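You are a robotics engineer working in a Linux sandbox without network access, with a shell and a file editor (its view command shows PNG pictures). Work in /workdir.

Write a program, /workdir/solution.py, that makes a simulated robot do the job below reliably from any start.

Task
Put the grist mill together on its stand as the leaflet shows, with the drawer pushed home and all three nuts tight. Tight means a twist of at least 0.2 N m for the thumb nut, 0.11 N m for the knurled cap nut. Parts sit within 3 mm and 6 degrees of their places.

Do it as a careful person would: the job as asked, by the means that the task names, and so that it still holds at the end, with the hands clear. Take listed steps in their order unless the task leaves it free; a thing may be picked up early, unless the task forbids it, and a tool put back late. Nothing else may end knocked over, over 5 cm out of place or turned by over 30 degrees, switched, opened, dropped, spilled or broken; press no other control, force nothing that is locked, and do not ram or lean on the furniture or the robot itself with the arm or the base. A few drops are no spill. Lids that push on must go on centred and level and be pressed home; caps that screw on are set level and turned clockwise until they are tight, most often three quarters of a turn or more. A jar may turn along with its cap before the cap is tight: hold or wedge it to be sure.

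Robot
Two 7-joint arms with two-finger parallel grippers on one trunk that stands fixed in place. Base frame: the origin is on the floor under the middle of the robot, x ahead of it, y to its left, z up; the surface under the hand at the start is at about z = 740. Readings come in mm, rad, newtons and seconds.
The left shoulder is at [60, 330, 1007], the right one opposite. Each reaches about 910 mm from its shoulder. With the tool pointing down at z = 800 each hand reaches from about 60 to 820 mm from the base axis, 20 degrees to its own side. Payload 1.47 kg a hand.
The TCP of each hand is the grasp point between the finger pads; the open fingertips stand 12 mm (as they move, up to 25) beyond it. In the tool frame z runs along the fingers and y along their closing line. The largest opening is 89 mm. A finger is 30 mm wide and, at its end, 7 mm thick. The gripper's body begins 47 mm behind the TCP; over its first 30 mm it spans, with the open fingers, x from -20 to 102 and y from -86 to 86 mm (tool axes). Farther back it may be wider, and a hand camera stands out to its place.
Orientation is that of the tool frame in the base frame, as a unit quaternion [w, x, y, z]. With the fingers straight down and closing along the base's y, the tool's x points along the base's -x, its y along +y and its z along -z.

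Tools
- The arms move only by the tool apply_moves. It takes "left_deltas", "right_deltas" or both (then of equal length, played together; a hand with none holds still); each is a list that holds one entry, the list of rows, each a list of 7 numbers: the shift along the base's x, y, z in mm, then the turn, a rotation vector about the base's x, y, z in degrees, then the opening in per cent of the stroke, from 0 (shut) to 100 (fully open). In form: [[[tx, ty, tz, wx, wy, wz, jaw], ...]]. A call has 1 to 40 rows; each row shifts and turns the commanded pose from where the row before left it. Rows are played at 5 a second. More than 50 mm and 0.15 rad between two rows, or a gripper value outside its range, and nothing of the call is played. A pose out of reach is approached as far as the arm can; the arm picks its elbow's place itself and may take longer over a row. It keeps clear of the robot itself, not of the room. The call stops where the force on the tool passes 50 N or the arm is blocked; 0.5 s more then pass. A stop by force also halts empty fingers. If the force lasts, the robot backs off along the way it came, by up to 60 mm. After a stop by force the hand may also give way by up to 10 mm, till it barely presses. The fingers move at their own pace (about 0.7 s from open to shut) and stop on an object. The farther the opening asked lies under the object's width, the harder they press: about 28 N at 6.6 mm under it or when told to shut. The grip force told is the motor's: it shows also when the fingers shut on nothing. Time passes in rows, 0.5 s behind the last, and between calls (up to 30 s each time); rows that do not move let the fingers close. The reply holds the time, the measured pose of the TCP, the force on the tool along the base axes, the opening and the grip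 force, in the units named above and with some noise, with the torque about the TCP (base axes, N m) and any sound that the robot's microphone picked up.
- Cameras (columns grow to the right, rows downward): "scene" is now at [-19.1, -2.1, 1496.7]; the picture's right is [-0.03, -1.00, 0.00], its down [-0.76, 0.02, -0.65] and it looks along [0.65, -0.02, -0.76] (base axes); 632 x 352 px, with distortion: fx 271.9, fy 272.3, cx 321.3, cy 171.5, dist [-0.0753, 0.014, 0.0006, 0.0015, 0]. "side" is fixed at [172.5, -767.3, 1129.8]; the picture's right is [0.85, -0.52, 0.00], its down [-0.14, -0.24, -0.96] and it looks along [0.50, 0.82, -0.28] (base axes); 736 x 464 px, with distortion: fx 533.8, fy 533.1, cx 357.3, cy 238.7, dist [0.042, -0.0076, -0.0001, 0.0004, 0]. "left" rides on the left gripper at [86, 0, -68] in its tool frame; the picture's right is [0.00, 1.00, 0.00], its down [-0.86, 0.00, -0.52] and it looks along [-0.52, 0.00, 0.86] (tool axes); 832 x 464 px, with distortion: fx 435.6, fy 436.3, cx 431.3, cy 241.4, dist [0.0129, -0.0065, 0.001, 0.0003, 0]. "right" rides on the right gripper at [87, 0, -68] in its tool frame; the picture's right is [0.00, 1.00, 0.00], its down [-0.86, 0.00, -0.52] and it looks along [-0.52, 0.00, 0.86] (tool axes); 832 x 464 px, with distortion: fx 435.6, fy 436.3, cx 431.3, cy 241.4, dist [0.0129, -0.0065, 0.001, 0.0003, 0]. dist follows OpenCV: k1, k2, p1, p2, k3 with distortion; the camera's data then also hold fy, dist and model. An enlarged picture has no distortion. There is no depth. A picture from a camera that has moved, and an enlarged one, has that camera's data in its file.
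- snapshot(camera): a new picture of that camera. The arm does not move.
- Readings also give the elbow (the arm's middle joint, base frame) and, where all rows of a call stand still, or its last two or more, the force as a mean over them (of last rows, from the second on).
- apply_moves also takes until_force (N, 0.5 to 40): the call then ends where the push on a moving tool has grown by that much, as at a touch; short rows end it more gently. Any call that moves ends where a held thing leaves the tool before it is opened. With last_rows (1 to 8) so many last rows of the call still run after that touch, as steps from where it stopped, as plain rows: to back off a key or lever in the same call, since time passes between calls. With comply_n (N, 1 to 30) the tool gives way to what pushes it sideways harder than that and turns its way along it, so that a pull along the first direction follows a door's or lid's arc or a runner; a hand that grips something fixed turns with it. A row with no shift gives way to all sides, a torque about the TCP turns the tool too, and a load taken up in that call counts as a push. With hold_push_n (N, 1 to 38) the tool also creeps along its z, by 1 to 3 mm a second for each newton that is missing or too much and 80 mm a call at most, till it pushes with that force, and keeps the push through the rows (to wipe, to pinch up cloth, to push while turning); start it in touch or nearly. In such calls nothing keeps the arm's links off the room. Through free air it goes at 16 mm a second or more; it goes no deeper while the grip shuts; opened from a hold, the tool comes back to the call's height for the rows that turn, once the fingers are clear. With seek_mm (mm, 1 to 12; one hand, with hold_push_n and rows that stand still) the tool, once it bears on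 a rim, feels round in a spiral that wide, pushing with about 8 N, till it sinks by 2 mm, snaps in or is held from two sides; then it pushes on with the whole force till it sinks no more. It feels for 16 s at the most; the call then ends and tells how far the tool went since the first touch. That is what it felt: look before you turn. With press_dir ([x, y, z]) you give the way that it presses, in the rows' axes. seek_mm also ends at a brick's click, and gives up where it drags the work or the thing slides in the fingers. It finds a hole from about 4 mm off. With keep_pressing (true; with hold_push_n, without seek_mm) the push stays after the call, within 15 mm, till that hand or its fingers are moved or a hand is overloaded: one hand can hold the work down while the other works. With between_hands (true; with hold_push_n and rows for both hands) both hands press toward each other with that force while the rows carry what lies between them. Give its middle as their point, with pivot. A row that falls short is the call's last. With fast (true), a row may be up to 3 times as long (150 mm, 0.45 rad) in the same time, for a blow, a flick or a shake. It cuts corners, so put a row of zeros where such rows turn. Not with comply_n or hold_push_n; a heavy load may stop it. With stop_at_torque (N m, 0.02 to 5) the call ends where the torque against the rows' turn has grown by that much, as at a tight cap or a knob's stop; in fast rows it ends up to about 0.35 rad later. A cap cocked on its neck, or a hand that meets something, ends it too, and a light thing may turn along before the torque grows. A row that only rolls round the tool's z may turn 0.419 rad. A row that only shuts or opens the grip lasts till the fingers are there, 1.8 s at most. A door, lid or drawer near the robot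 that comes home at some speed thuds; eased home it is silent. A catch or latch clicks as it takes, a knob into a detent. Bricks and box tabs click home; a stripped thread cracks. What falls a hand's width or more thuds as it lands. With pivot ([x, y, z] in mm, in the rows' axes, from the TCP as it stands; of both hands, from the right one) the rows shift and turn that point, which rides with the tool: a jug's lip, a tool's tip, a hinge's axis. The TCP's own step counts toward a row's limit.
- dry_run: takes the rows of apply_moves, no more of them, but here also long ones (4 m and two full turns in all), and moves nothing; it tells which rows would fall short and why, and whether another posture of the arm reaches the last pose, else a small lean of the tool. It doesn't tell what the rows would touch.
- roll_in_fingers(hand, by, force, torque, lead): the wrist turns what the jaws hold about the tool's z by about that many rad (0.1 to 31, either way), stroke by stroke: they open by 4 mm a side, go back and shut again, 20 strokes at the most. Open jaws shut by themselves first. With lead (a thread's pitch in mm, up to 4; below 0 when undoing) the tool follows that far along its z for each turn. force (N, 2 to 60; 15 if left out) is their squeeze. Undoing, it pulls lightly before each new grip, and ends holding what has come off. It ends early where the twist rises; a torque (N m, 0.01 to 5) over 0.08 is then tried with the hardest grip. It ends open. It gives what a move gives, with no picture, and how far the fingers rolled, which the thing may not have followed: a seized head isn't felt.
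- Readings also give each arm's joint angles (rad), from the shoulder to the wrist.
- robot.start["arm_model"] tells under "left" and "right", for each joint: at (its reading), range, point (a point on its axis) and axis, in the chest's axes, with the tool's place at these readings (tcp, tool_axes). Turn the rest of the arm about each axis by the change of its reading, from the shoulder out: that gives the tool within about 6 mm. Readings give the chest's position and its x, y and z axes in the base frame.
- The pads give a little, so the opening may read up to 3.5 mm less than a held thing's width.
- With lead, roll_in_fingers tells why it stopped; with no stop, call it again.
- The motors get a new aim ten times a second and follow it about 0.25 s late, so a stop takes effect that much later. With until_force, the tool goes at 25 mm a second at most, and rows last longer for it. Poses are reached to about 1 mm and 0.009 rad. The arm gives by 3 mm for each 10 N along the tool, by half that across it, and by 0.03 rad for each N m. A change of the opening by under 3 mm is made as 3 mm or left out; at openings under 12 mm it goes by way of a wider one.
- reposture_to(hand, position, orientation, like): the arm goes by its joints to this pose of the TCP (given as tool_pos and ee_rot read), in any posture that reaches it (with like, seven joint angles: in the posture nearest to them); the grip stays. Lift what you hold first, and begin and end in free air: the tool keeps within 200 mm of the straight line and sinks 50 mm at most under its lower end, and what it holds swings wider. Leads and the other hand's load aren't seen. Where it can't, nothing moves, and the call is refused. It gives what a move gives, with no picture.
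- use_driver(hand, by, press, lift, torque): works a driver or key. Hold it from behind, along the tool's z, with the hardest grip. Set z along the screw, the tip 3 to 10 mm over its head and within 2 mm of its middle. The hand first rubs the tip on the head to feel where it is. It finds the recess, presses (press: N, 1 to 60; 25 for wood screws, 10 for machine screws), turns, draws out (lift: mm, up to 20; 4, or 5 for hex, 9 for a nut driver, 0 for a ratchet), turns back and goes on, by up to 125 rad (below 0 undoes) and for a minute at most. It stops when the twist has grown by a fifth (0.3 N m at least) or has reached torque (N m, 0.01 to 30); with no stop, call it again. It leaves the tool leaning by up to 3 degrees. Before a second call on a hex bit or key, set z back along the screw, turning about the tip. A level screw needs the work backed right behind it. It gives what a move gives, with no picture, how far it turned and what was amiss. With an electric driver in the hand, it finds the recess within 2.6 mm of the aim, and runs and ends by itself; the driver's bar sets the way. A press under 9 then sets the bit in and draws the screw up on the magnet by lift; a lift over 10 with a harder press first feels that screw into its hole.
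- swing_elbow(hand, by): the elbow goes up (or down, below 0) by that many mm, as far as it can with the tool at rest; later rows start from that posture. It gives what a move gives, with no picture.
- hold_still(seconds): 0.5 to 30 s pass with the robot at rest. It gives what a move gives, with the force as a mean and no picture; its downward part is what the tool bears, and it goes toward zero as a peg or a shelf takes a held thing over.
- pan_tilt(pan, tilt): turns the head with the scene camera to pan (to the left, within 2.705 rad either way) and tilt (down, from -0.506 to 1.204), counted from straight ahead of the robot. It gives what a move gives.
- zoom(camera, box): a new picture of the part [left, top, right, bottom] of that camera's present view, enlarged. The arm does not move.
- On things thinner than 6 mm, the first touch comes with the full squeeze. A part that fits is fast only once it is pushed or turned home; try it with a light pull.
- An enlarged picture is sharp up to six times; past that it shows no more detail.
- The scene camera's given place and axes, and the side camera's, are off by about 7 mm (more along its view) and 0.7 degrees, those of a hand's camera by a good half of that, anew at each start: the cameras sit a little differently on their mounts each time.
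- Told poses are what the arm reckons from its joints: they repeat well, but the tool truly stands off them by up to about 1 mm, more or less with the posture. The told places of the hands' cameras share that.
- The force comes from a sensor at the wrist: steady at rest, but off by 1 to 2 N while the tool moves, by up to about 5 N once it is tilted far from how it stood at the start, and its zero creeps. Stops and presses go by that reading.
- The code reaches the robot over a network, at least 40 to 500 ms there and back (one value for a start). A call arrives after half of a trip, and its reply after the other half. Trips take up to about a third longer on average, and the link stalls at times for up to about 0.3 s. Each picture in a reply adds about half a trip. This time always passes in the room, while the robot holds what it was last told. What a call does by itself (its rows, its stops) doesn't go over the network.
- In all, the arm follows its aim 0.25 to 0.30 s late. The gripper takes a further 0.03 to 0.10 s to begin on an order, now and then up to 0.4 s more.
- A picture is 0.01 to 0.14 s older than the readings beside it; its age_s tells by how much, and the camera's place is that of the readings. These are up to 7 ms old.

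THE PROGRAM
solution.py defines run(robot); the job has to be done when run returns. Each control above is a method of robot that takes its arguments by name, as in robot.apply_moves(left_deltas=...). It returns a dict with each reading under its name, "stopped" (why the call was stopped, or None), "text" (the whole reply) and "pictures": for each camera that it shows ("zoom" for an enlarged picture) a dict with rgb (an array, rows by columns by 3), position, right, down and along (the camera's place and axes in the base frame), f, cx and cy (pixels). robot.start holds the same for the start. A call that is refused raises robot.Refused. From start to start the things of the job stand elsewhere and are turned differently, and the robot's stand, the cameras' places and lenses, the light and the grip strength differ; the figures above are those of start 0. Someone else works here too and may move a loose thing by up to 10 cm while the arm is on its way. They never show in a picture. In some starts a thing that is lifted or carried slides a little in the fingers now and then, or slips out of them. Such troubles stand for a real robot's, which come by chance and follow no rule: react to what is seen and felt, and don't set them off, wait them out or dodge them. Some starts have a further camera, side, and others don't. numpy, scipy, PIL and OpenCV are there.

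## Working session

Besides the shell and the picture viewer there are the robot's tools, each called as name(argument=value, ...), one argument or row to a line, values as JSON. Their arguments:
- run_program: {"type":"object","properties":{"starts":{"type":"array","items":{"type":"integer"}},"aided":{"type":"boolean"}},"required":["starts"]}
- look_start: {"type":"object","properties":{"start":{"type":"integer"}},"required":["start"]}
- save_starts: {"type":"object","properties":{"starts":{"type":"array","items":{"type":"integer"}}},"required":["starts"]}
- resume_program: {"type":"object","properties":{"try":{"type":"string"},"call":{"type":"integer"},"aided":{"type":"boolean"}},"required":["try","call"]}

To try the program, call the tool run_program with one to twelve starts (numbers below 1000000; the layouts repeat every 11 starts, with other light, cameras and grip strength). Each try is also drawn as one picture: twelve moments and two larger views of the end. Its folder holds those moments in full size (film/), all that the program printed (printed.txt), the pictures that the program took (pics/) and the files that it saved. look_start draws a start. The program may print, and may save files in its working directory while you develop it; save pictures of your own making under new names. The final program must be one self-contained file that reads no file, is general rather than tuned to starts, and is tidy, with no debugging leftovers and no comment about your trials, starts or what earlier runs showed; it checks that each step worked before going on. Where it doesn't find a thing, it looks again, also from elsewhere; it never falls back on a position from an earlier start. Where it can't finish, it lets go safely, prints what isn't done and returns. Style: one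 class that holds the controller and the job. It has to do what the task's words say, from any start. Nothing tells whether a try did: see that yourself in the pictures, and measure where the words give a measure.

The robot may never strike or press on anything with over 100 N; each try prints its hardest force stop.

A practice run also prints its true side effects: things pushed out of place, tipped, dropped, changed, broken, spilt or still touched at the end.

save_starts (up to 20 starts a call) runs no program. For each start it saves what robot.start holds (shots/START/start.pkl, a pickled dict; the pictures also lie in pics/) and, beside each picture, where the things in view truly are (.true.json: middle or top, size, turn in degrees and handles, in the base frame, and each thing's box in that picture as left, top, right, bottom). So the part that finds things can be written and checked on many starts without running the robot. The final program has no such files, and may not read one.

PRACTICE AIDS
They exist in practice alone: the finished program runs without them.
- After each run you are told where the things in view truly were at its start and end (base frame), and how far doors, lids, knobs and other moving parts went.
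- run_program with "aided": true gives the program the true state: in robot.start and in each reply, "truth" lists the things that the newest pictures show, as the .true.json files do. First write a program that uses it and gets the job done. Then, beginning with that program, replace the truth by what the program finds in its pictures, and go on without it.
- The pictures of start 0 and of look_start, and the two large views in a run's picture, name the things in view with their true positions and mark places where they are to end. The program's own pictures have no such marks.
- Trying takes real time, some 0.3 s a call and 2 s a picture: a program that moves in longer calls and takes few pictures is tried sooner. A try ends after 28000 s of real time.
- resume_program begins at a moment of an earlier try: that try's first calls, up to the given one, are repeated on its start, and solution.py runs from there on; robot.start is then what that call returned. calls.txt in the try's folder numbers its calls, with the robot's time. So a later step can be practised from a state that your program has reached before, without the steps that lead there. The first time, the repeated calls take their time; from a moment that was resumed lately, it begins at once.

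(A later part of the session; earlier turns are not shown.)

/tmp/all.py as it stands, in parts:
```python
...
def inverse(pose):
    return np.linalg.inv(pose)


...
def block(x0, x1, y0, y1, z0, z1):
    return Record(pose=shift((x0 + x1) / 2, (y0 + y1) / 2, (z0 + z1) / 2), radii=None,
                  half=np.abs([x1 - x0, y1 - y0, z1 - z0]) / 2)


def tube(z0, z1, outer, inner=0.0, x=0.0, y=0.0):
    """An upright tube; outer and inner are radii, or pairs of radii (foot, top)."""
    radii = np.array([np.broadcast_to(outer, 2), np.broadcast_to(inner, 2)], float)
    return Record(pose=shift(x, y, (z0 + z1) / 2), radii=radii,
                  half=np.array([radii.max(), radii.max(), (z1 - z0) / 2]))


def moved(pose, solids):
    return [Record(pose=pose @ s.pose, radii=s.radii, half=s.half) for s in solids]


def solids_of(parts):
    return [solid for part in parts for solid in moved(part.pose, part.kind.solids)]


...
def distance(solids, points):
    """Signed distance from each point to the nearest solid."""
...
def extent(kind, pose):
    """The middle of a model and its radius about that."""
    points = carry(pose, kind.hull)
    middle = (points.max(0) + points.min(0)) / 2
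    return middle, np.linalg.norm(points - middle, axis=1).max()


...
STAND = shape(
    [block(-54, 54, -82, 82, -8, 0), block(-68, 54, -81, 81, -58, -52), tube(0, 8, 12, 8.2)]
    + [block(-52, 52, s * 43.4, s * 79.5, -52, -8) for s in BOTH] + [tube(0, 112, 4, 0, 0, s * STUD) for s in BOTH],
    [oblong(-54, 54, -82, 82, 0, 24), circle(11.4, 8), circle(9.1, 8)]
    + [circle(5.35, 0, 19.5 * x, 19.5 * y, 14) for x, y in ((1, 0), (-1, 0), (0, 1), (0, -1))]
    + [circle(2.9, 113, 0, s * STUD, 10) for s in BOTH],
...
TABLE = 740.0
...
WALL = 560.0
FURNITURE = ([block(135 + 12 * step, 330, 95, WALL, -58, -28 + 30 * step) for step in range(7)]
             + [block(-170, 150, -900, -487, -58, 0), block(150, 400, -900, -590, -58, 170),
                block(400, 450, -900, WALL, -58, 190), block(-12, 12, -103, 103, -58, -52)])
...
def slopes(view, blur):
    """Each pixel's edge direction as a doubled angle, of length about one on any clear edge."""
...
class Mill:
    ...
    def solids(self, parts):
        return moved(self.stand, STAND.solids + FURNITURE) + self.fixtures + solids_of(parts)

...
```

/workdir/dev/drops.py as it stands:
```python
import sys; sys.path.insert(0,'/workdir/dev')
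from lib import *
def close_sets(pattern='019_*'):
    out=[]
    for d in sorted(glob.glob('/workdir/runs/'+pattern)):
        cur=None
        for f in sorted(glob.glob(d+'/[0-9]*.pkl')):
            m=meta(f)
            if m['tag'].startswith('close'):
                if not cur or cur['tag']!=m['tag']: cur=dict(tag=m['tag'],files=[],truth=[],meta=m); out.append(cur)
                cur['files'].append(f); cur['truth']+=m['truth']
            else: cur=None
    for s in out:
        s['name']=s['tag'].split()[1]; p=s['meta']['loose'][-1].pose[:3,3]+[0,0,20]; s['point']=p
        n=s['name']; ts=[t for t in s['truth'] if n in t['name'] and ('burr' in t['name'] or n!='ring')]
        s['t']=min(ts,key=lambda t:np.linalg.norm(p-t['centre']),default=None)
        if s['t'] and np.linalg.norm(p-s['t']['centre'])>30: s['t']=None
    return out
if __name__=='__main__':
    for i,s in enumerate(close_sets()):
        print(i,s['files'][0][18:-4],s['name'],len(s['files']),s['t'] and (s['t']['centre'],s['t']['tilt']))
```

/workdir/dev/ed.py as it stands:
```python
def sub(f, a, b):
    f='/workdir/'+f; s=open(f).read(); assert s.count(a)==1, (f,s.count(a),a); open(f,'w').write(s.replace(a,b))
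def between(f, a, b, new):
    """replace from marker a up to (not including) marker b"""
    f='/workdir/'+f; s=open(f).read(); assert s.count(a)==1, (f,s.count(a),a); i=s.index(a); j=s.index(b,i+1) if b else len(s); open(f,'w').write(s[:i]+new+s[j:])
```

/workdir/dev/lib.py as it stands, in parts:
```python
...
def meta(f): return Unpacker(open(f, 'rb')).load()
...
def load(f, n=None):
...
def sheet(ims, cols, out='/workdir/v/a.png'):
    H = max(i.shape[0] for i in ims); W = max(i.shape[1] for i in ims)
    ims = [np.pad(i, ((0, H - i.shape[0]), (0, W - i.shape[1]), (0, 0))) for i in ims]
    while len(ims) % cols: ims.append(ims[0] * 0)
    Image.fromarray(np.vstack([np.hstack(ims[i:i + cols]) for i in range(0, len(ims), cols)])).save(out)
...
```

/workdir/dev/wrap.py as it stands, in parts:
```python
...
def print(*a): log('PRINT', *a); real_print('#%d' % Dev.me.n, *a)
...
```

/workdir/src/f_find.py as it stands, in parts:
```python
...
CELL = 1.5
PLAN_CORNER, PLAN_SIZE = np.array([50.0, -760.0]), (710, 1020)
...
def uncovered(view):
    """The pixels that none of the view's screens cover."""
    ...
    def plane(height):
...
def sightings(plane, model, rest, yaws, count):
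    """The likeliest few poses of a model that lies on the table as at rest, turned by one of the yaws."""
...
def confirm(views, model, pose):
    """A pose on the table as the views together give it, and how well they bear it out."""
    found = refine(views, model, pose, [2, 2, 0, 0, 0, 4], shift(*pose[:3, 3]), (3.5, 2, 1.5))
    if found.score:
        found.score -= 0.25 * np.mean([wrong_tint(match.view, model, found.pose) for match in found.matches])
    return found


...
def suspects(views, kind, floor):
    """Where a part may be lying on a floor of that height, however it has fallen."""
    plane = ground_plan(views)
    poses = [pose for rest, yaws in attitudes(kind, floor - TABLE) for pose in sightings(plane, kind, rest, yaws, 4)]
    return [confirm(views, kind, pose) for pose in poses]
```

View /workdir/v/a.png

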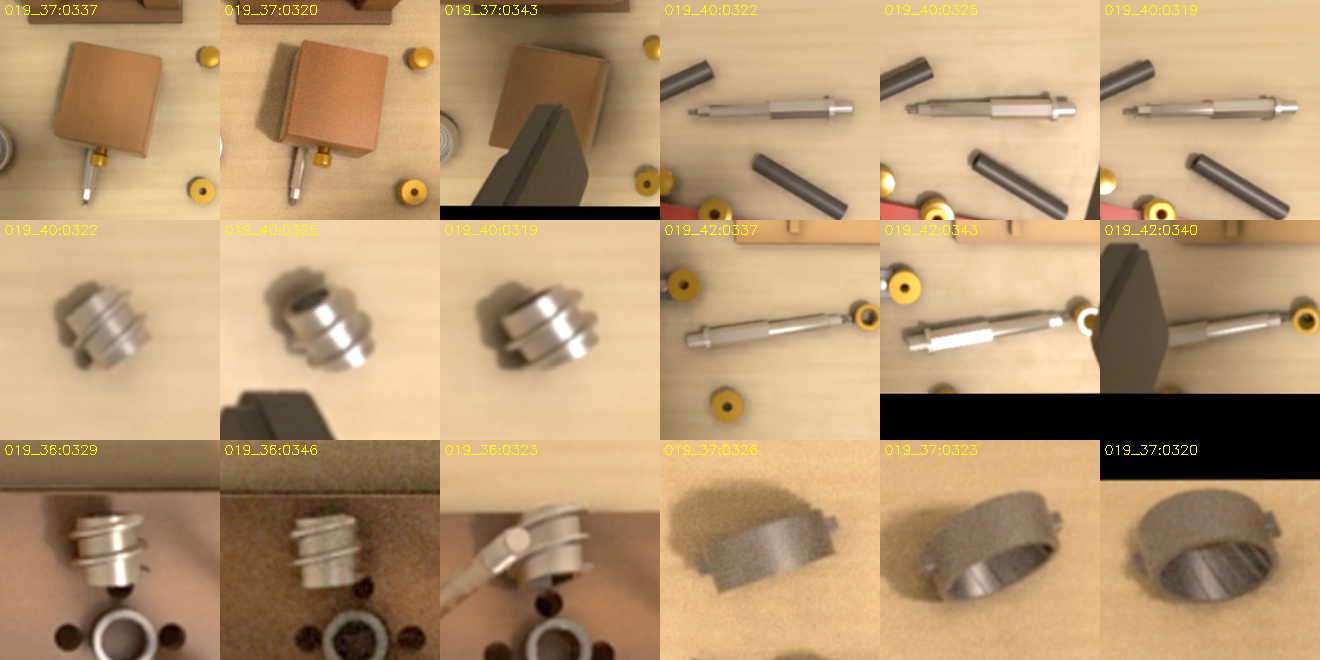

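```bash
cd /workdir; python3 - <<'EOF'
import sys; sys.path.insert(0,'dev')
from ed import *
f='src/f_find.py'
between(f,'def ground_plan(','def sightings(','''def overlaid(views, layers, height):
    """The mean of the views' layers in each cell of the plane at a height over the table; a layer's last channel is its weight."""
    cells = np.array([[0, CELL, PLAN_CORNER[0]], [CELL, 0, PLAN_CORNER[1]], [0, 0, TABLE + height], [0, 0, 1]])
    total = sum(cv2.warpPerspective(layer, view.lens @ inverse(view.camera)[:3] @ cells, PLAN_SIZE[::-1],
                                    flags=cv2.INTER_LINEAR | cv2.WARP_INVERSE_MAP) for view, layer in zip(views, layers))
    return total[..., :-1] / (total[..., -1:] + 0.3)


def ground_plan(views):
    """A function of the height over the table: the views' mean edge direction in each cell of that plane."""
    layers = []
    for view in views:
        directions = (slopes(view, 0.7) @ [1, -1j]) * complex(*view.camera[:2, 0]) ** 2
        layers.append(np.float32(np.dstack([directions.real, directions.imag, np.ones(directions.shape)]) * uncovered(view)[..., None]))
    return functools.lru_cache(maxsize=None)(lambda height: overlaid(views, layers, height).view(np.complex64).ravel())


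def leftovers(views, height, frame, bounds):
    """Where, within some bounds of a frame, the views show a thing that none of their screens covers: its size and its middle."""
    layers = []
    for view in views:
        mask = uncovered(view)
        edges = cv2.GaussianBlur(np.linalg.norm(slopes(view, 0.7), axis=2) * mask, (0, 0), 3)
        layers.append(np.dstack([np.sqrt(edges) * mask, mask]))
    cells = np.insert(PLAN_CORNER + CELL * np.indices(PLAN_SIZE).transpose(1, 2, 0), 2, TABLE + height, 2)
    inside = distance(moved(frame, [block(*bounds, -200, 200)]), cells) < 0
    busy = np.uint8((overlaid(views, layers, height)[..., 0] > 0.42) & inside)
    busy = cv2.morphologyEx(cv2.morphologyEx(busy, cv2.MORPH_OPEN, np.ones((4, 4))), cv2.MORPH_CLOSE, np.ones((7, 7)))
    count, labels = cv2.connectedComponents(busy)
    blobs = [cells[labels == label] for label in range(1, count)]
    return [(len(blob), (blob.min(0) + blob.max(0)) / 2) for blob in blobs], overlaid(views, layers, height)[..., 0] * inside


''')
between(f,'\n\ndef suspects(',None,'')
EOF
cat > dev/t_sus.py <<'EOF'
import sys; sys.path.insert(0,'/workdir/dev')
from drops import *
ims=[]
for d in sorted(glob.glob('/workdir/runs/019_*')):
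    fs=[f for f in sorted(glob.glob(d+'/[0-9]*.pkl')) if meta(f)['tag']=='last']
    if len(fs)<6: continue
    vs=[load(f) for f in fs]; m=meta(fs[-1]); truth={}
    for f in fs:
        for t in meta(f)['truth']: truth[(t['name'],tuple(np.round(np.array(t['centre'])/6)))]=t
    known=[p for p in m['loose'] if hasattr(p,'score')]
    for v in vs: v.base=v.screens+moved(m['stand'],FURNITURE)+solids_of([m['rack']]); v.screens=v.base+moved(m['stand'],STAND.solids)
    cs=[confirm(vs,p.kind,p.pose) for p in known]
    known=[p for p,c in zip(known,cs) if c.score>.4 and np.linalg.norm((c.pose-p.pose)[:3,3])<3]
    lost=[t for t in truth.values() if 'stand' not in t['name'] and not any(np.linalg.norm(extent(p.kind,p.pose)[0]-t['centre'])<12 for p in known)]
    for v in vs: v.screens=v.screens+solids_of(known)
    t0=time.time(); B,im=leftovers(vs,8,m['stand'],(175-m['stand'][0,3],395,-600,WALL-10))
    for v in vs: v.screens=v.base+solids_of(known)+moved(m['stand'],STAND.solids[-2:]+[tube(0,2,26)])
    B2,im2=leftovers(vs,66,m['stand'],(-47,47,-75,75)); B=sorted(B+B2,key=lambda b:-b[0])
    out=[]
    for n,p in B:
        o=min(lost,key=lambda o:np.hypot(*(p-o['centre'])[:2])); e=np.hypot(*(p-o['centre'])[:2])
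        if e<max(o['size'])/2+10: out.append('%s %d e%.0f'%(o['name'].split()[-1],n,e)); o['hit']=1
        else: out.append('*(%.0f,%.0f,%.0f) %d'%(*p,n))
    print(d[14:],'%.0fs'%(time.time()-t0),', '.join(out[:26]),'MISSED',[(o['name'],o['centre']) for o in lost if 'hit' not in o],flush=True)
    im=np.maximum(im,im2)[::-1,::-1][40:-60,140:-60]; ims.append(cv2.resize(cv2.applyColorMap(np.uint8(np.clip(im,0,1)*255),cv2.COLORMAP_TURBO)[...,::-1],None,fx=.55,fy=.55,interpolation=cv2.INTER_AREA))
sheet(ims,3)
EOF
export OMP_NUM_THREADS=1 OPENBLAS_NUM_THREADS=1; python3 dev/t_sus.py
```

```text
019_start35 1s housing 6641 e77, drawer 5667 e14, *(202,-86,748) 4482, bar 2909 e9, burr 2158 e5, sleeve 2115 e16, spindle 1981 e8, ring 1511 e9, *(739,-272,748) 1099, burr 971 e4, worm 810 e5, nut 695 e6, *(675,394,748) 573, *(811,-40,748) 396, *(651,-290,748) 361, *(588,412,748) 220, *(203,427,748) 194, *(698,-472,748) 191, *(767,-4,748) 156, *(642,-76,806) 121, *(786,-62,748) 72, *(753,-31,748) 71, *(657,-117,748) 56, *(604,-117,748) 36, housing 25 e66, *(541,-272,748) 20 MISSED [('brass bush', [473.0, -147.0, 751.0])]
019_start36 1s *(224,26,748) 8896, drawer 6861 e1, *(690,45,748) 3202, burr 2274 e4, crank 2007 e4, *(719,-199,748) 1108, worm 733 e12, nut 611 e6, spindle 603 e9, bush 560 e5, nut 488 e4, *(740,194,748) 335, *(573,160,748) 271, *(775,438,748) 195, *(756,295,748) 185, *(528,-193,748) 163, *(801,287,748) 160, *(770,-301,748) 157, *(781,186,748) 146, *(738,525,748) 138, *(713,-68,748) 104, *(241,-378,748) 76, spindle 75 e43, *(532,124,748) 67, *(782,326,748) 49, *(752,156,748) 41 MISSED [('cone burr', [576.0, 277.0, 756.0])]
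019_start37 1s housing 5808 e16, drawer 3818 e16, *(660,-59,748) 3371, burr 2047 e14, *(204,-169,748) 1905, crank 1814 e3, *(204,226,748) 1702, burr 1032 e2, *(708,-233,748) 807, nut 760 e3, *(527,-188,748) 552, bush 449 e4, *(720,322,748) 427, *(742,238,748) 254, *(758,-60,748) 176, *(826,-171,748) 140, *(642,-122,806) 111, *(746,-323,748) 101, *(970,18,748) 44, *(733,-69,748) 40, *(808,-195,748) 36, *(639,-6,806) 24, *(650,-167,748) 20, *(609,-168,748) 16 MISSED [('sieve ring', [432.0, 47.0, 751.0]), ('mill spindle', [436.0, -69.0, 748.0])]
019_start38 1s *(226,73,748) 6823, drawer 5647 e8, *(692,44,748) 3082, bush 2384 e4, crank 1963 e4, *(208,-269,748) 1516, burr 1099 e27, *(716,270,748) 1051, worm 794 e6, *(798,-208,748) 750, *(532,-44,748) 701, nut 634 e5, bush 512 e3, *(824,-302,748) 367, *(758,523,748) 149, *(508,-232,748) 132, *(508,2,748) 129, *(786,424,748) 80, *(243,-378,748) 66, *(209,-82,748) 61, *(737,211,748) 57, *(780,217,748) 46, *(699,-68,748) 20, *(689,94,806) 20, *(645,240,748) 16 MISSED [('ring burr', [510.0, 185.0, 751.0])]
019_start40 1s drawer 5628 e14, *(202,11,748) 5028, nut 4958 e18, spindle 3407 e37, *(642,8,748) 3226, ring 1065 e3, *(708,271,748) 793, worm 767 e5, *(522,190,748) 543, *(736,-228,748) 469, *(817,-55,748) 163, *(749,395,748) 154, *(738,96,748) 153, *(643,267,748) 113, *(791,-66,748) 113, *(641,-76,806) 109, *(492,-69,748) 100, *(702,-136,748) 97, *(661,60,748) 95, *(610,-226,748) 76, *(714,489,748) 73, *(517,140,748) 54, *(581,-116,748) 54, *(672,-117,748) 36, *(640,41,806) 32, *(607,-118,748) 28 MISSED [('spacer sleeve', [513.0, -217.0, 748.0]), ('spacer sleeve', [432.0, -328.0, 748.0]), ('bridge bar', [394.0, -274.0, 744.0])]
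019_start42 1s hopper 6733 e47, bar 6242 e41, drawer 5635 e19, *(198,126,748) 4852, spindle 2763 e19, burr 2328 e6, crank 1967 e7, burr 964 e4, *(413,-384,748) 515, spindle 166 e71, *(664,161,748) 145, *(642,28,806) 120, *(778,-243,748) 64, *(975,177,748) 24, *(638,144,806) 20, *(543,-405,748) 16 MISSED [('sieve ring', [474.0, 217.0, 745.0]), ('brass bush', [530.0, 224.0, 751.0]), ('feed worm', [491.0, 101.0, 752.0]), ('burr housing', [156.0, -80.0, 758.0]), ('thumb nut', [628.0, -43.0, 746.0])]
019_start43 1s ring 3064 e20, *(643,-56,748) 2907, *(201,-214,748) 2676, burr 2126 e6, crank 1843 e2, *(202,216,748) 1276, *(736,-312,748) 1197, *(706,269,748) 981, *(514,375,748) 775, *(827,-62,748) 434, *(372,-146,748) 201, *(871,-219,748) 163, *(548,-194,748) 153, *(664,10,748) 127, *(463,-102,748) 113, *(832,-375,748) 102, *(480,-334,748) 101, *(761,-95,748) 94, *(641,-126,806) 92, *(442,382,748) 78, *(851,-116,748) 78, *(582,-166,748) 56, *(653,-168,748) 44, *(851,-230,748) 39, *(802,-144,748) 29, *(784,-136,748) 27 MISSED [('cone burr', [651.0, 128.0, 751.0])]
019_start44 1s housing 8119 e13, *(202,-48,748) 3526, *(640,-8,748) 3228, spindle 2075 e7, sleeve 1476 e5, *(576,284,748) 1440, sleeve 861 e19, bush 568 e4, *(738,258,748) 558, *(718,326,748) 486, *(485,123,748) 419, *(879,-273,748) 241, *(707,-200,748) 215, *(760,-289,748) 168, *(499,-300,748) 129, *(641,-74,806) 115, *(751,431,748) 107, *(456,82,748) 106, *(205,420,748) 72, *(654,-117,748) 52, *(479,61,748) 46, *(766,-357,748) 32, *(689,422,748) 30, *(639,42,806) 20, *(736,406,748) 16, *(753,-224,748) 16 MISSED [('cone burr', [533.0, -122.0, 751.0]), ('feed worm', [497.0, -88.0, 752.0]), ('bridge bar', [447.0, -33.0, 744.0])]
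```

View /workdir/v/a.png

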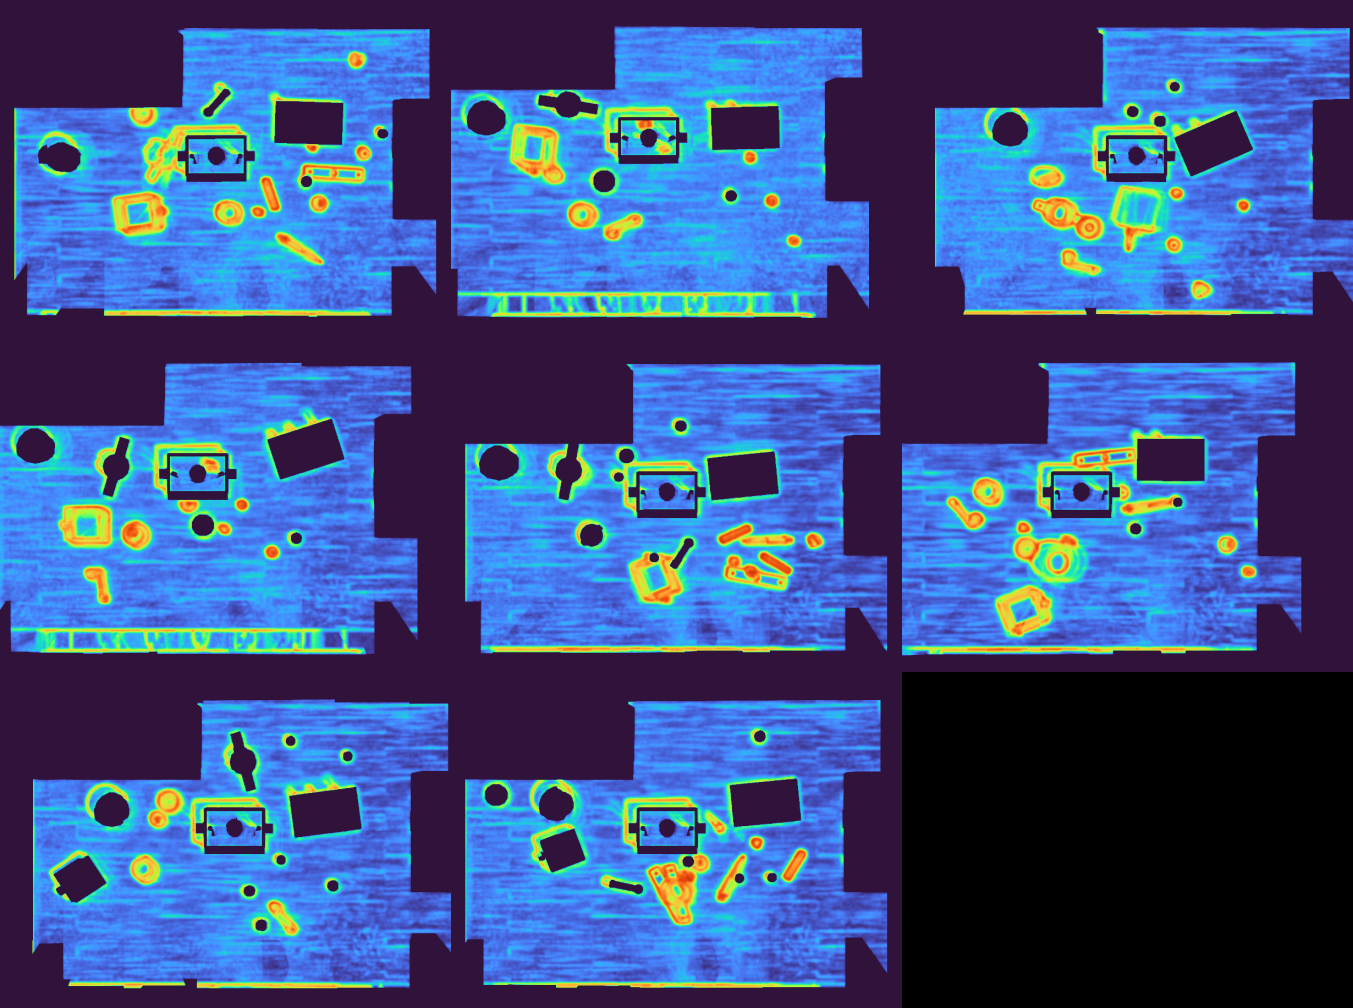

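```bash
cd /workdir; ls; wc -l src/*.py dev/*.py; cat src/a_geo.py
```

```text
dev
old
pics
runs
shots
solution.py
src
start0
v
   137 src/a_geo.py
   126 src/b_solids.py
   168 src/c_models.py
   171 src/d_vision.py
   129 src/e_plan.py
   167 src/f_find.py
   305 src/g_mill.py
   432 src/h_job.py
     4 src/z_run.py
    61 dev/base.py
    33 dev/base2.py
    10 dev/det.py
    21 dev/drops.py
    55 dev/dry.py
     5 dev/ed.py
    10 dev/exp1.py
   110 dev/exp2.py
     7 dev/exp3.py
    11 dev/exp4.py
     9 dev/exp5.py
    50 dev/exp6.py
    14 dev/exp7.py
    59 dev/exp8.py
    30 dev/exp9.py
   118 dev/geo.py
    25 dev/kin.py
    57 dev/lib.py
    21 dev/m1.py
    46 dev/m2.py
    17 dev/mont.py
    18 dev/ortho.py
     7 dev/show_pin.py
     3 dev/state.py
    16 dev/t_pin.py
    26 dev/t_sus.py
    82 dev/tools.py
   182 dev/vis.py
   126 dev/wrap.py
  2868 total
import contextlib
import functools
import itertools
import math
from types import SimpleNamespace as Record

import cv2
import numpy as np
from scipy.optimize import milp
from scipy.spatial.transform import Rotation

SIDES = {"left": 1, "right": -1}
OTHER = {"left": "right", "right": "left"}


# ---------------------------------------------------------------- poses (4 x 4, mm, degrees)

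def shift(x=0.0, y=0.0, z=0.0):
    pose = np.eye(4)
    pose[:3, 3] = x, y, z
    return pose


def spin(vector):
    pose = np.eye(4)
    pose[:3, :3] = cv2.Rodrigues(np.radians(np.array(vector, float)))[0]
    return pose


def turn(yaw):
    return spin([0, 0, yaw])


def upright(x, y, z, yaw=0.0):
    return shift(x, y, z) @ turn(yaw)


def inverse(pose):
    return np.linalg.inv(pose)


def carry(pose, points):
    return np.asarray(points, float) @ pose[:3, :3].T + pose[:3, 3]


def yaw_of(pose):
    return math.degrees(math.atan2(pose[1, 0], pose[0, 0]))


def tilt_of(pose):
    return math.degrees(math.acos(np.clip(pose[2, 2], -1, 1)))


def wrap(angle, period=360.0):
    return (angle + period / 2) % period - period / 2


def rotation_between(a, b):
    return Rotation.from_matrix(b[:3, :3] @ a[:3, :3].T).as_rotvec(degrees=True)


def rolled_as(pose, other):
    """The pose, rolled about its own z to lie nearest to the other."""
    return pose @ turn(yaw_of(inverse(pose) @ other))


def hand_down(yaw=0.0, lean=0.0):
    """Fingers down, the camera looking along yaw; a positive lean lowers the camera."""
    return turn(yaw) @ spin([0, 180 - lean, 0])


# ---------------------------------------------------------------- arm kinematics

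WRIST_REACH = 722


def wrist_of(tools):
    return tools[:, :3, 3] - 247 * tools[:, :3, 2]


def arm_from(model, start):
    chest = np.array(start["chest axes"], float).T
    origin = np.array(start["chest position"], float)
    points, axes = np.array(model["point"]) @ chest.T + origin, np.array(model["axis"]) @ chest.T
    axes /= np.linalg.norm(axes, axis=1)[:, None]
    tool = shift(*(chest @ model["tcp"] + origin))
    tool[:3, :3] = Rotation.from_matrix(chest @ np.array(model["tool_axes"]).T).as_matrix()
    twists = np.zeros((7, 4, 4))
    twists[:, :3, :3], twists[:, :3, 3] = np.cross(np.eye(3), axes[:, None]), np.cross(points, axes)
    return Record(at=np.array(model["at"]), range=np.array(model["range"]), tool=tool, points=points, axes=axes, twists=twists,
                  keep_out=[])


def forward(arm, joints):
    """Tool poses, joint points and joint axes for rows of joint angles."""
    angles = (np.atleast_2d(joints) - arm.at)[..., None, None]
    frames = np.eye(4) + np.sin(angles) * arm.twists + (1 - np.cos(angles)) * (arm.twists @ arm.twists)
    for k in range(1, 7):
        frames[:, k] = frames[:, k - 1] @ frames[:, k]
    points, axes = (np.einsum("njab,jb->nja", frames[..., :3, :3], vectors) for vectors in (arm.points, arm.axes))
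    return frames[:, 6] @ arm.tool, points + frames[..., :3, 3], axes


def solve(arm, poses, seeds, rounds=25):
    """Joint angles near the seeds for each pose, and whether they reach it. The wrist roll is left unbounded."""
    joints, reached = np.array(seeds, float), np.zeros(len(poses), bool)
    active = np.flatnonzero(np.linalg.norm(wrist_of(poses) - arm.points[0], axis=1) < WRIST_REACH)
    for _ in range(rounds):
        if not len(active):
            break
        goals, (tools, points, axes) = poses[active], forward(arm, joints[active])
        twist = Rotation.from_matrix(goals[:, :3, :3] @ tools[:, :3, :3].transpose(0, 2, 1)).as_rotvec()
        error = np.hstack([(goals[:, :3, 3] - tools[:, :3, 3]) / 300, twist])
        reached[active] = np.abs(error).max(1) < 1e-3
        jacobian = np.concatenate([np.cross(axes, tools[:, None, :3, 3] - points) / 300, axes], 2)
        gram = jacobian.transpose(0, 2, 1) @ jacobian + 1e-3 * np.eye(6)
        step = (jacobian @ np.linalg.solve(gram, error[..., None]))[..., 0]
        joints[active] += step * np.minimum(1, 0.4 / (np.abs(step).max(1, keepdims=True) + 1e-9))
        joints[:, :6] = np.clip(joints[:, :6], arm.range[:6, 0] + 0.1, arm.range[:6, 1] - 0.1)
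        active = active[~reached[active]]
    return joints, reached


def postures(arm, poses, swivel=0.0):
    """Elbow-up joint angles for each pose, and whether they reach it."""
    poses = np.asarray(poses).reshape(-1, 4, 4)
    wrists = wrist_of(poses) - arm.points[0]
    rest = forward(arm, [0, 0, 0, 2, 0, 1.2, 0])[1][0, 4] - arm.points[0]
    bearing = np.arctan2(wrists[:, 1], wrists[:, 0]) - math.atan2(rest[1], rest[0])
    seeds = np.tile([0, 0.1, swivel, 2, 0, 1.0, 0], (len(poses), 1))
    seeds[:, 0] = np.radians(wrap(np.degrees(bearing))) * arm.axes[0, 2] - swivel * np.sign(arm.axes[0, 2] * arm.axes[2, 2])
    tools, _, axes = forward(arm, seeds)
    across = np.cross(tools[:, :3, 1], poses[:, :3, 1])
    seeds[:, 6] = np.arctan2((across * axes[:, 6]).sum(1), (tools[:, :3, 1] * poses[:, :3, 1]).sum(1))
    joints, reached = solve(arm, poses, seeds)
    joints[:, 6] = wrap(joints[:, 6], 2 * math.pi)
    return joints, reached
```

```bash
cd /workdir; cat src/b_solids.py src/c_models.py
```

```text
# ---------------------------------------------------------------- solids and outlines

BOTH = (1, -1)


def block(x0, x1, y0, y1, z0, z1):
    return Record(pose=shift((x0 + x1) / 2, (y0 + y1) / 2, (z0 + z1) / 2), radii=None,
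                  half=np.abs([x1 - x0, y1 - y0, z1 - z0]) / 2)


def tube(z0, z1, outer, inner=0.0, x=0.0, y=0.0):
    """An upright tube; outer and inner are radii, or pairs of radii (foot, top)."""
    radii = np.array([np.broadcast_to(outer, 2), np.broadcast_to(inner, 2)], float)
    return Record(pose=shift(x, y, (z0 + z1) / 2), radii=radii,
                  half=np.array([radii.max(), radii.max(), (z1 - z0) / 2]))


def moved(pose, solids):
    return [Record(pose=pose @ s.pose, radii=s.radii, half=s.half) for s in solids]


def solids_of(parts):
    return [solid for part in parts for solid in moved(part.pose, part.kind.solids)]


def symmetries(kind):
    """The turns about its axis that leave a part as it is."""
    return np.array([turn(angle) for angle in range(0, 360, kind.period or 15)])


def distance(solids, points):
    """Signed distance from each point to the nearest solid."""
    nearest = np.full(points.shape[:-1], 1e3)
    for solid in solids:
        x, y, z = np.moveaxis((points - solid.pose[:3, 3]) @ solid.pose[:3, :3], -1, 0)
        if solid.radii is None:
            excess = [np.abs(x) - solid.half[0], np.abs(y) - solid.half[1]]
        else:
            radius, share = np.hypot(x, y), np.clip(z / solid.half[2] / 2 + 0.5, 0, 1)
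            outer, inner = (low + (high - low) * share for low, high in solid.radii)
            excess = [np.maximum(radius - outer, np.where(inner > 0, inner - radius, -1e3))]
        excess = np.array(excess + [np.abs(z) - solid.half[2]])
        nearest = np.minimum(nearest, np.sqrt((np.maximum(excess, 0) ** 2).sum(0)) + np.minimum(excess.max(0), 0))
    return nearest


def skin(solids, spacing):
    """Points all over the solids' surfaces."""
    points = []
    for solid in solids:
        ticks = [np.linspace(-half, half, math.ceil(2 * half / spacing) + 1) for half in solid.half]
        if solid.radii is None:
            grid = np.stack(np.meshgrid(*ticks), -1).reshape(-1, 3)
            local = grid[(np.abs(grid) > solid.half - 1e-6).any(1)]
        else:
            local = np.vstack([circle(radius, z, count=max(12, 3 * len(ticks[0])))[:, :3]
                               for radius, z in zip(np.linspace(*solid.radii[0], len(ticks[2])), ticks[2])])
        points.append(carry(solid.pose, local))
    return np.vstack(points)


def extent(kind, pose):
    """The middle of a model and its radius about that."""
    points = carry(pose, kind.hull)
    middle = (points.max(0) + points.min(0)) / 2
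    return middle, np.linalg.norm(points - middle, axis=1).max()


def circle(radius, z, x=0.0, y=0.0, count=36, arc=(0, 360)):
    """Edge samples, each a point and the stretch of edge that it stands for."""
    span = math.radians(arc[1] - arc[0]) / count
    angle = math.radians(arc[0]) + (np.arange(count) + 0.5) * span
    cos, sin, zero = radius * np.cos(angle), radius * np.sin(angle), 0 * angle
    return np.stack([x + cos, y + sin, z + zero, -sin * span, cos * span, zero], 1)


def lines(corners, count=12, closed=False):
    corners = np.array(corners, float)
    ends = np.roll(corners, -1, 0) if closed else corners[1:]
    share = np.linspace(0.1, 0.9, count)[:, None]
    return np.vstack([np.hstack([a + share * (b - a), np.tile((b - a) / count, (count, 1))]) for a, b in zip(corners, ends)])


def placed(pose, samples):
    return np.hstack([carry(pose, samples[:, :3]), samples[:, 3:] @ pose[:3, :3].T])


def oblong(x0, x1, y0, y1, z, count=16):
    return lines([(x0, y0, z), (x1, y0, z), (x1, y1, z), (x0, y1, z)], count, True)


def hexagon(flats, z, phase=0.0):
    angle = np.radians(phase + 60 * np.arange(6))
    radius = flats / math.sqrt(3)
    return np.stack([radius * np.cos(angle), radius * np.sin(angle), z + 0 * angle], 1)


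def hex_prism(flats, z0, z1):
    return np.vstack([lines(ends, 10) for ends in zip(hexagon(flats, z0), hexagon(flats, z1))]
                     + [lines(hexagon(flats, z1), 3, True)])


def shape(solids, edges, rods=(), **traits):
    """A model: solids to hide and to touch, edge samples, and rods (radii, z0, z1, x, y) that show silhouettes."""
    return Record(solids=list(solids), edges=np.vstack(edges), rods=[(*rod, 0, 0)[:5] for rod in rods],
                  hull=skin(solids, 4), **traits)


def outline(model, eye):
    """The model's edge samples and the silhouettes of its rods, for an eye given in the model's frame."""
    samples = [model.edges]
    for radii, z0, z1, x, y in model.rods:
        foot, top = np.broadcast_to(radii, 2)
        cos = (foot + (top - foot) * (eye[2] - z0) / (z1 - z0)) / (math.hypot(eye[0] - x, eye[1] - y) + 1e-6)
        for side in BOTH if abs(cos) < 1 else ():
            angle = math.atan2(eye[1] - y, eye[0] - x) + side * math.acos(cos)
            ends = [(x + radius * math.cos(angle), y + radius * math.sin(angle), z) for radius, z in ((foot, z0), (top, z1))]
            samples.append(lines(ends, int(5 + (z1 - z0) / 5)))
    return np.vstack(samples)


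def lying(kind, pose, floor):
    """The pose, raised or lowered till the model's lowest point is at the floor."""
    return shift(z=floor - carry(pose, kind.hull)[:, 2].min()) @ pose


# ---------------------------------------------------------------- the parts, each with its origin under its axis

def grips(width, floor, height, yaws=(0,), places=((0, 0),), fits=True):
    """Ways to pinch a part: the fingertips stay above floor and bear on it at about the given height.

    A grip that isn't good enough to fit the part with still serves to move it about the table.
    """
    return [Record(width=width, floor=floor, point=(x, y, height), yaw=yaw, fits=fits) for x, y in places for yaw in yaws]


def tilts(*angles, about=(0, 1, 0)):
    """Ways other than upright in which a part can lie."""
    return [spin(angle * np.array(about)) for angle in angles]


WARM, COOL = 1, -1
STUD = 66.0
HEX_YAWS = (0, 15, 30, 45)
ALL_YAWS = range(0, 180, 15)

STAND = shape(
    [block(-54, 54, -82, 82, -8, 0), block(-68, 54, -81, 81, -58, -52), tube(0, 8, 12, 8.2)]
    + [block(-52, 52, s * 43.4, s * 79.5, -52, -8) for s in BOTH] + [tube(0, 112, 4, 0, 0, s * STUD) for s in BOTH],
    [oblong(-54, 54, -82, 82, 0, 24), circle(11.4, 8), circle(9.1, 8)]
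    + [circle(5.35, 0, 19.5 * x, 19.5 * y, 14) for x, y in ((1, 0), (-1, 0), (0, 1), (0, -1))]
    + [circle(2.9, 113, 0, s * STUD, 10) for s in BOTH],
    [(3.95, 3, 99, 0, s * STUD) for s in BOTH], tint=WARM, period=360)

KNOB = shift(-47.5, 0, 22) @ spin([0, -90, 0])
DRAWER = shape(
    [block(-47.5, 47.5, s * 39.3, s * 42.2, 0, 39.6) for s in BOTH]
    + [block(s * 44.5, s * 47.5, -42, 42, 0, 39.6) for s in BOTH] + [block(-47, 47, -42, 42, 0, 3)]
    + moved(KNOB, [tube(0, 9, 5), tube(9, 19, 8.7)]),
    [oblong(-47.5, 47.5, -42.2, 42.2, 39.6), oblong(-44.3, 44.5, -39.3, 39.3, 39.6), oblong(-47.5, 47.5, -42.2, 42.2, 0),
     placed(KNOB, np.vstack([circle(8.3, 19.3, count=48), circle(8.9, 9)] + [lines([(0, s * 8.9, 9), (0, s * 8.9, 18)]) for s in BOTH]))]
    + [lines([(x, y, 0), (x, y, 39.6)], 6) for x in (-47.3, 47.3) for y in (-42, 42)],
    tint=WARM, period=360, rests=tilts(180, 90) + tilts(90, -90, about=(1, 0, 0)),
    grips=grips(3, 20, 30, (0, 180), [(-25, 40.7), (-25, -40.7)]))

SIEVE = shape(
    [tube(0, 10.5, 28, 25.5), tube(0, 2.6, 28, 12.65)],
    [circle(28, 10.5), circle(25.5, 10.5), circle(12.65, 2.6), circle(12.65, 0), circle(28, 0)], [(28, 0, 10.5)],
    tint=COOL, period=0, rests=tilts(180, 90), grips=grips(56, 1.3, 6))

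BUSH = shape(
    [tube(8, 15.3, 10.95, 6.2), tube(0, 8, 7.85, 6.2), tube(14.8, 16, 10.35, (6.2, 7.3))],
    [circle(10.95, 15.3), circle(7.3, 16), circle(6.1, 14.8), circle(10.95, 8), circle(7.85, 0.5), circle(6.3, 0)],
    [(10.95, 8, 15), (7.85, 1, 8)], tint=WARM, period=0, rests=tilts(180, 90, 67), grips=grips(21.9, 9.3, 12.3))

SPINDLE = shape(
    [tube(0, 15, 6), tube(15, 19, 10), tube(19, 67, 7.2), tube(67, 117, 6), tube(117, 126.4, 4.1), tube(126.4, 136, 3)],
    [circle(10, 19), circle(10, 15), circle(5.7, 116.6, count=18), circle(2, 136, count=8), circle(5.7, 0, count=18),
     hex_prism(14, 19, 67), hex_prism(8, 117, 126.4)], [(6, 1, 15), (6, 67, 116), (3, 127, 135)],
    tint=COOL, period=60, rests=tilts(92), grips=grips(12, 70, 88, HEX_YAWS))

CONE = shape(
    [tube(0, 7, 18.6, 7), tube(7, 22, (18.6, 11.8), 7)],
    [lines(hexagon(14.45, 22), 10, True), lines(hexagon(14.45, 0), 10, True), circle(11.8, 22), circle(18.8, 6), circle(18.8, 0)],
    [(18.9, 0, 6), ((18.8, 11.9), 7, 22)], tint=COOL, period=60, rests=tilts(180, 116), grips=grips(37.6, 1.0, 4, HEX_YAWS))

WORM = shape(
    [tube(0, 24, 10.5, 7)] + [tube(z - 1, z + 1, 13.5, 7) for z in (3, 15.5)],
    [lines(hexagon(14.45, z), 10, True) for z in (0.2, 23.8)] + [circle(10.5, 23.8), circle(10.5, 0.2), circle(13.9, 16.5)],
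    [(10.5, 0, 24)], tint=COOL, period=60, rests=tilts(90), grips=grips(27.8, 2, 12, HEX_YAWS))

HOUSING = shape(
    [tube(0, 35.9, 33.3, 28.7), tube(19, 23, 33, 22.9)] + [block(s * 31, s * 79.6, -12, 12, 0, 7) for s in BOTH],
    [circle(radius, 35.9, count=22, arc=(start + 13, start + 167)) for radius in (33.3, 28.7) for start in (90, 270)]
    + [circle(22.9, 23), circle(33.3, 0), circle(28.7, 0)] + [circle(4.2, 7, s * STUD, 0, 16) for s in BOTH]
    + [lines([(s * 33, 12, z), (s * 79.6, 12, z), (s * 79.6, -12, z), (s * 33, -12, z)]) for s in BOTH for z in (0, 7)],
    [(33.3, 8, 26)], tint=WARM, period=180, rests=tilts(180) + [spin([0, s * 16, 0]) @ spin([90, 0, 0]) for s in BOTH],
    grips=grips(66.6, 9, 20, ALL_YAWS))

RING = shape(
    [tube(0, 22, 28.45, (19, 24.9))] + [block(-5.4, 5.4, s * 27, s * 33, 5.9, 12.2) for s in BOTH],
    [circle(28.45, 22), circle(24.9, 22), circle(28.45, 0), circle(20.5, 0)]
    + [lines([(-5.4, s * 28, z), (-5.4, s * 33, z), (5.4, s * 33, z), (5.4, s * 28, z)], 6)
       for s in BOTH for z in (5.9, 12.2)],
    [(28.45, 0, 22)], tint=COOL, period=180, rests=tilts(180, 90), grips=grips(56.9, 13.3, 17.5, ALL_YAWS))

HOPPER = shape(
    [tube(0, 10, 32, 29.15), tube(10, 36, (32, 49), (29.15, 47.4)), tube(36, 47, 49, 47.4)],
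    [circle(49, 47, count=48), circle(47.4, 47, count=48), circle(32, 0), circle(29.15, 0), circle(49, 36)],
    [(49, 36, 47), (32, 0, 10), ((32, 49), 10, 36)], tint=COOL, period=0, rests=tilts(180, 90, 65),
    grips=grips(4, 38, 42.5, (0, 180), [(0, 47)]))

SLEEVE = shape(
    [tube(0, 83.6, 8, 4.5)], [circle(8, 83.1, count=24), circle(4.5, 82.6, count=24), circle(8, 0, count=24)],
    [(8, 0, 83)], tint=0, period=0, rests=tilts(90), grips=grips(16, 62, 73))

BAR = shape(
    [block(-80, 80, -14, 14, 0, 7.7)],
    [oblong(-79.9, 79.9, -13.9, 13.9, z) for z in (0, 7.7)] + [circle(8.4, 7.7, count=24)]
    + [circle(4.5, 7.7, s * STUD, 0, 16) for s in BOTH],
    tint=WARM, period=180, rests=[], grips=grips(28, 0.5, 4))

NUT = shape(
    [tube(4, 13, 13, 4.1), tube(0, 4, 9.9, 4.1)],
    [circle(12.8, 13), circle(4.1, 13, count=24), circle(13.3, 3.9), circle(9.9, 0), circle(4.1, 0, count=24)],
    [(13.35, 4, 12), (9.9, 0, 4)], tint=WARM, period=0, rests=tilts(180, 90), grips=grips(26.6, 3, 8))

CRANK = shape(
    [tube(0, 9, 11, 4), block(8, 76.6, -7, 7, 1.5, 7), tube(7, 23, (7, 10), 0, 70), tube(23, 37, 11.3, 0, 70)],
    [circle(11, 9), circle(11, 0), circle(11.35, 32.1, 70)] + [lines(hexagon(8.3, z, 30), 6, True) for z in (0, 9)]
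    + [lines([(9, 7, z), (76.6, 7, z), (76.6, -7, z), (9, -7, z)], 14) for z in (1.5, 7)],
    [(11, 0, 9), ((7, 8), 8, 15, 70, 0), ((8, 11.3), 15, 21, 70, 0), (11.35, 22, 32, 70, 0)], tint=COOL, period=360,
    rests=tilts(-159) + tilts(79, -79, about=(1, 0, 0)),
    grips=grips(14, 1.0, 4.2, (0, 180), [(31, 0)]) + grips(22, 1.0, 4.5, (0, 160, 170, 180, 190, 200), fits=False)
    + grips(22.6, 20, 28, range(0, 360, 20), [(70, 0)], fits=False))

CAP = shape(
    [tube(3.6, 13.7, 10.6), tube(0, 3.6, 7.85, 3.2)],
    [circle(10.4, 13.7), circle(11, 3.6), circle(7.85, 0), circle(3.5, 0, count=18)], [(11, 3.6, 12.7), (7.85, 0, 3.6)],
    tint=WARM, period=0, rests=tilts(180, 90, 50), grips=grips(22, 3, 8))

TABLE = 740.0
STAND_HEIGHT = 58.0

# The room as it lies round the stand: the side wall, the leaning leaflet and the next bench's things.
WALL = 560.0
FURNITURE = ([block(135 + 12 * step, 330, 95, WALL, -58, -28 + 30 * step) for step in range(7)]
             + [block(-170, 150, -900, -487, -58, 0), block(150, 400, -900, -590, -58, 170),
                block(400, 450, -900, WALL, -58, 190), block(-12, 12, -103, 103, -58, -52)])
DRAWER_LANE = block(-188, -54, -68, 68, -58, 0)

# The rack that the long parts come on, and their places on it.
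RACK_SLOTS = [(BAR, upright(0, 0, 16)), (SLEEVE, upright(-60, 56, 8)), (SLEEVE, upright(-10, 56, 8)),
              (SPINDLE, upright(50, 56, 8, 90))]
RACK = shape(
    [block(-90, 90, -28, 82.6, 0, 8), tube(8, 23, 14, 0, 50, 56)] + [block(x - 3, x + 3, -19, 19, 8, 16) for x in (-40, 40)],
    [oblong(-90, 90, -28, 82.6, 8, 48)] + [placed(slot, kind.edges) for kind, slot in RACK_SLOTS[:3]], tint=0, period=360)


def layer(height):
    return block(0, 1300, -1000, 900, TABLE, TABLE + height)


def step(name, kind, seat, free, stop=0.0, press=3.0, pitch=0.0, torque=0.0):
    """A part's seat on the stand, and the heights over it at which the part comes free and at which the hand stops.

    The hand presses so much farther to feel the seat. A nut rests at the stop until it is screwed down.
    """
    return Record(name=name, kind=kind, seat=seat, free=free, stop=stop, press=press, pitch=pitch, torque=torque)


CRANK_YAW = -30
LEAFLET = [
    step("drawer", DRAWER, upright(-4, 0, -52), 45),
    step("sieve ring", SIEVE, upright(0, 0, 0), 8),
    step("lower bush", BUSH, upright(0, 0, 0), 11, stop=2.5, press=5),
    step("spindle", SPINDLE, upright(0, 0, 1), 15),
    step("cone burr", CONE, upright(0, 0, 20), 117),
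    step("feed worm", WORM, upright(0, 0, 42), 95),
    step("burr housing", HOUSING, upright(0, 0, 0, 90), 137),
    step("ring burr", RING, upright(0, 0, 23, 90), 113),
    step("hopper", HOPPER, upright(0, 0, 36), 101),
    step("left sleeve", SLEEVE, upright(0, STUD, 8), 105, stop=16, press=0),
    step("right sleeve", SLEEVE, upright(0, -STUD, 8), 105, stop=16, press=0),
    step("bridge bar", BAR, upright(0, 0, 92, 90), 45),
    step("left thumb nut", NUT, upright(0, STUD, 100), 13, stop=7.5, pitch=1.25, torque=0.33),
    step("right thumb nut", NUT, upright(0, -STUD, 100), 13, stop=7.5, pitch=1.25, torque=0.33),
    step("upper bush", BUSH, upright(0, 0, 92), 45),
    step("crank", CRANK, upright(0, 0, 118, CRANK_YAW), 19),
    step("cap nut", CAP, upright(0, 0, 127), 10, stop=6.3, pitch=1.0, torque=0.2),
]
ROTOR = (SPINDLE, CONE, WORM, CRANK)
```

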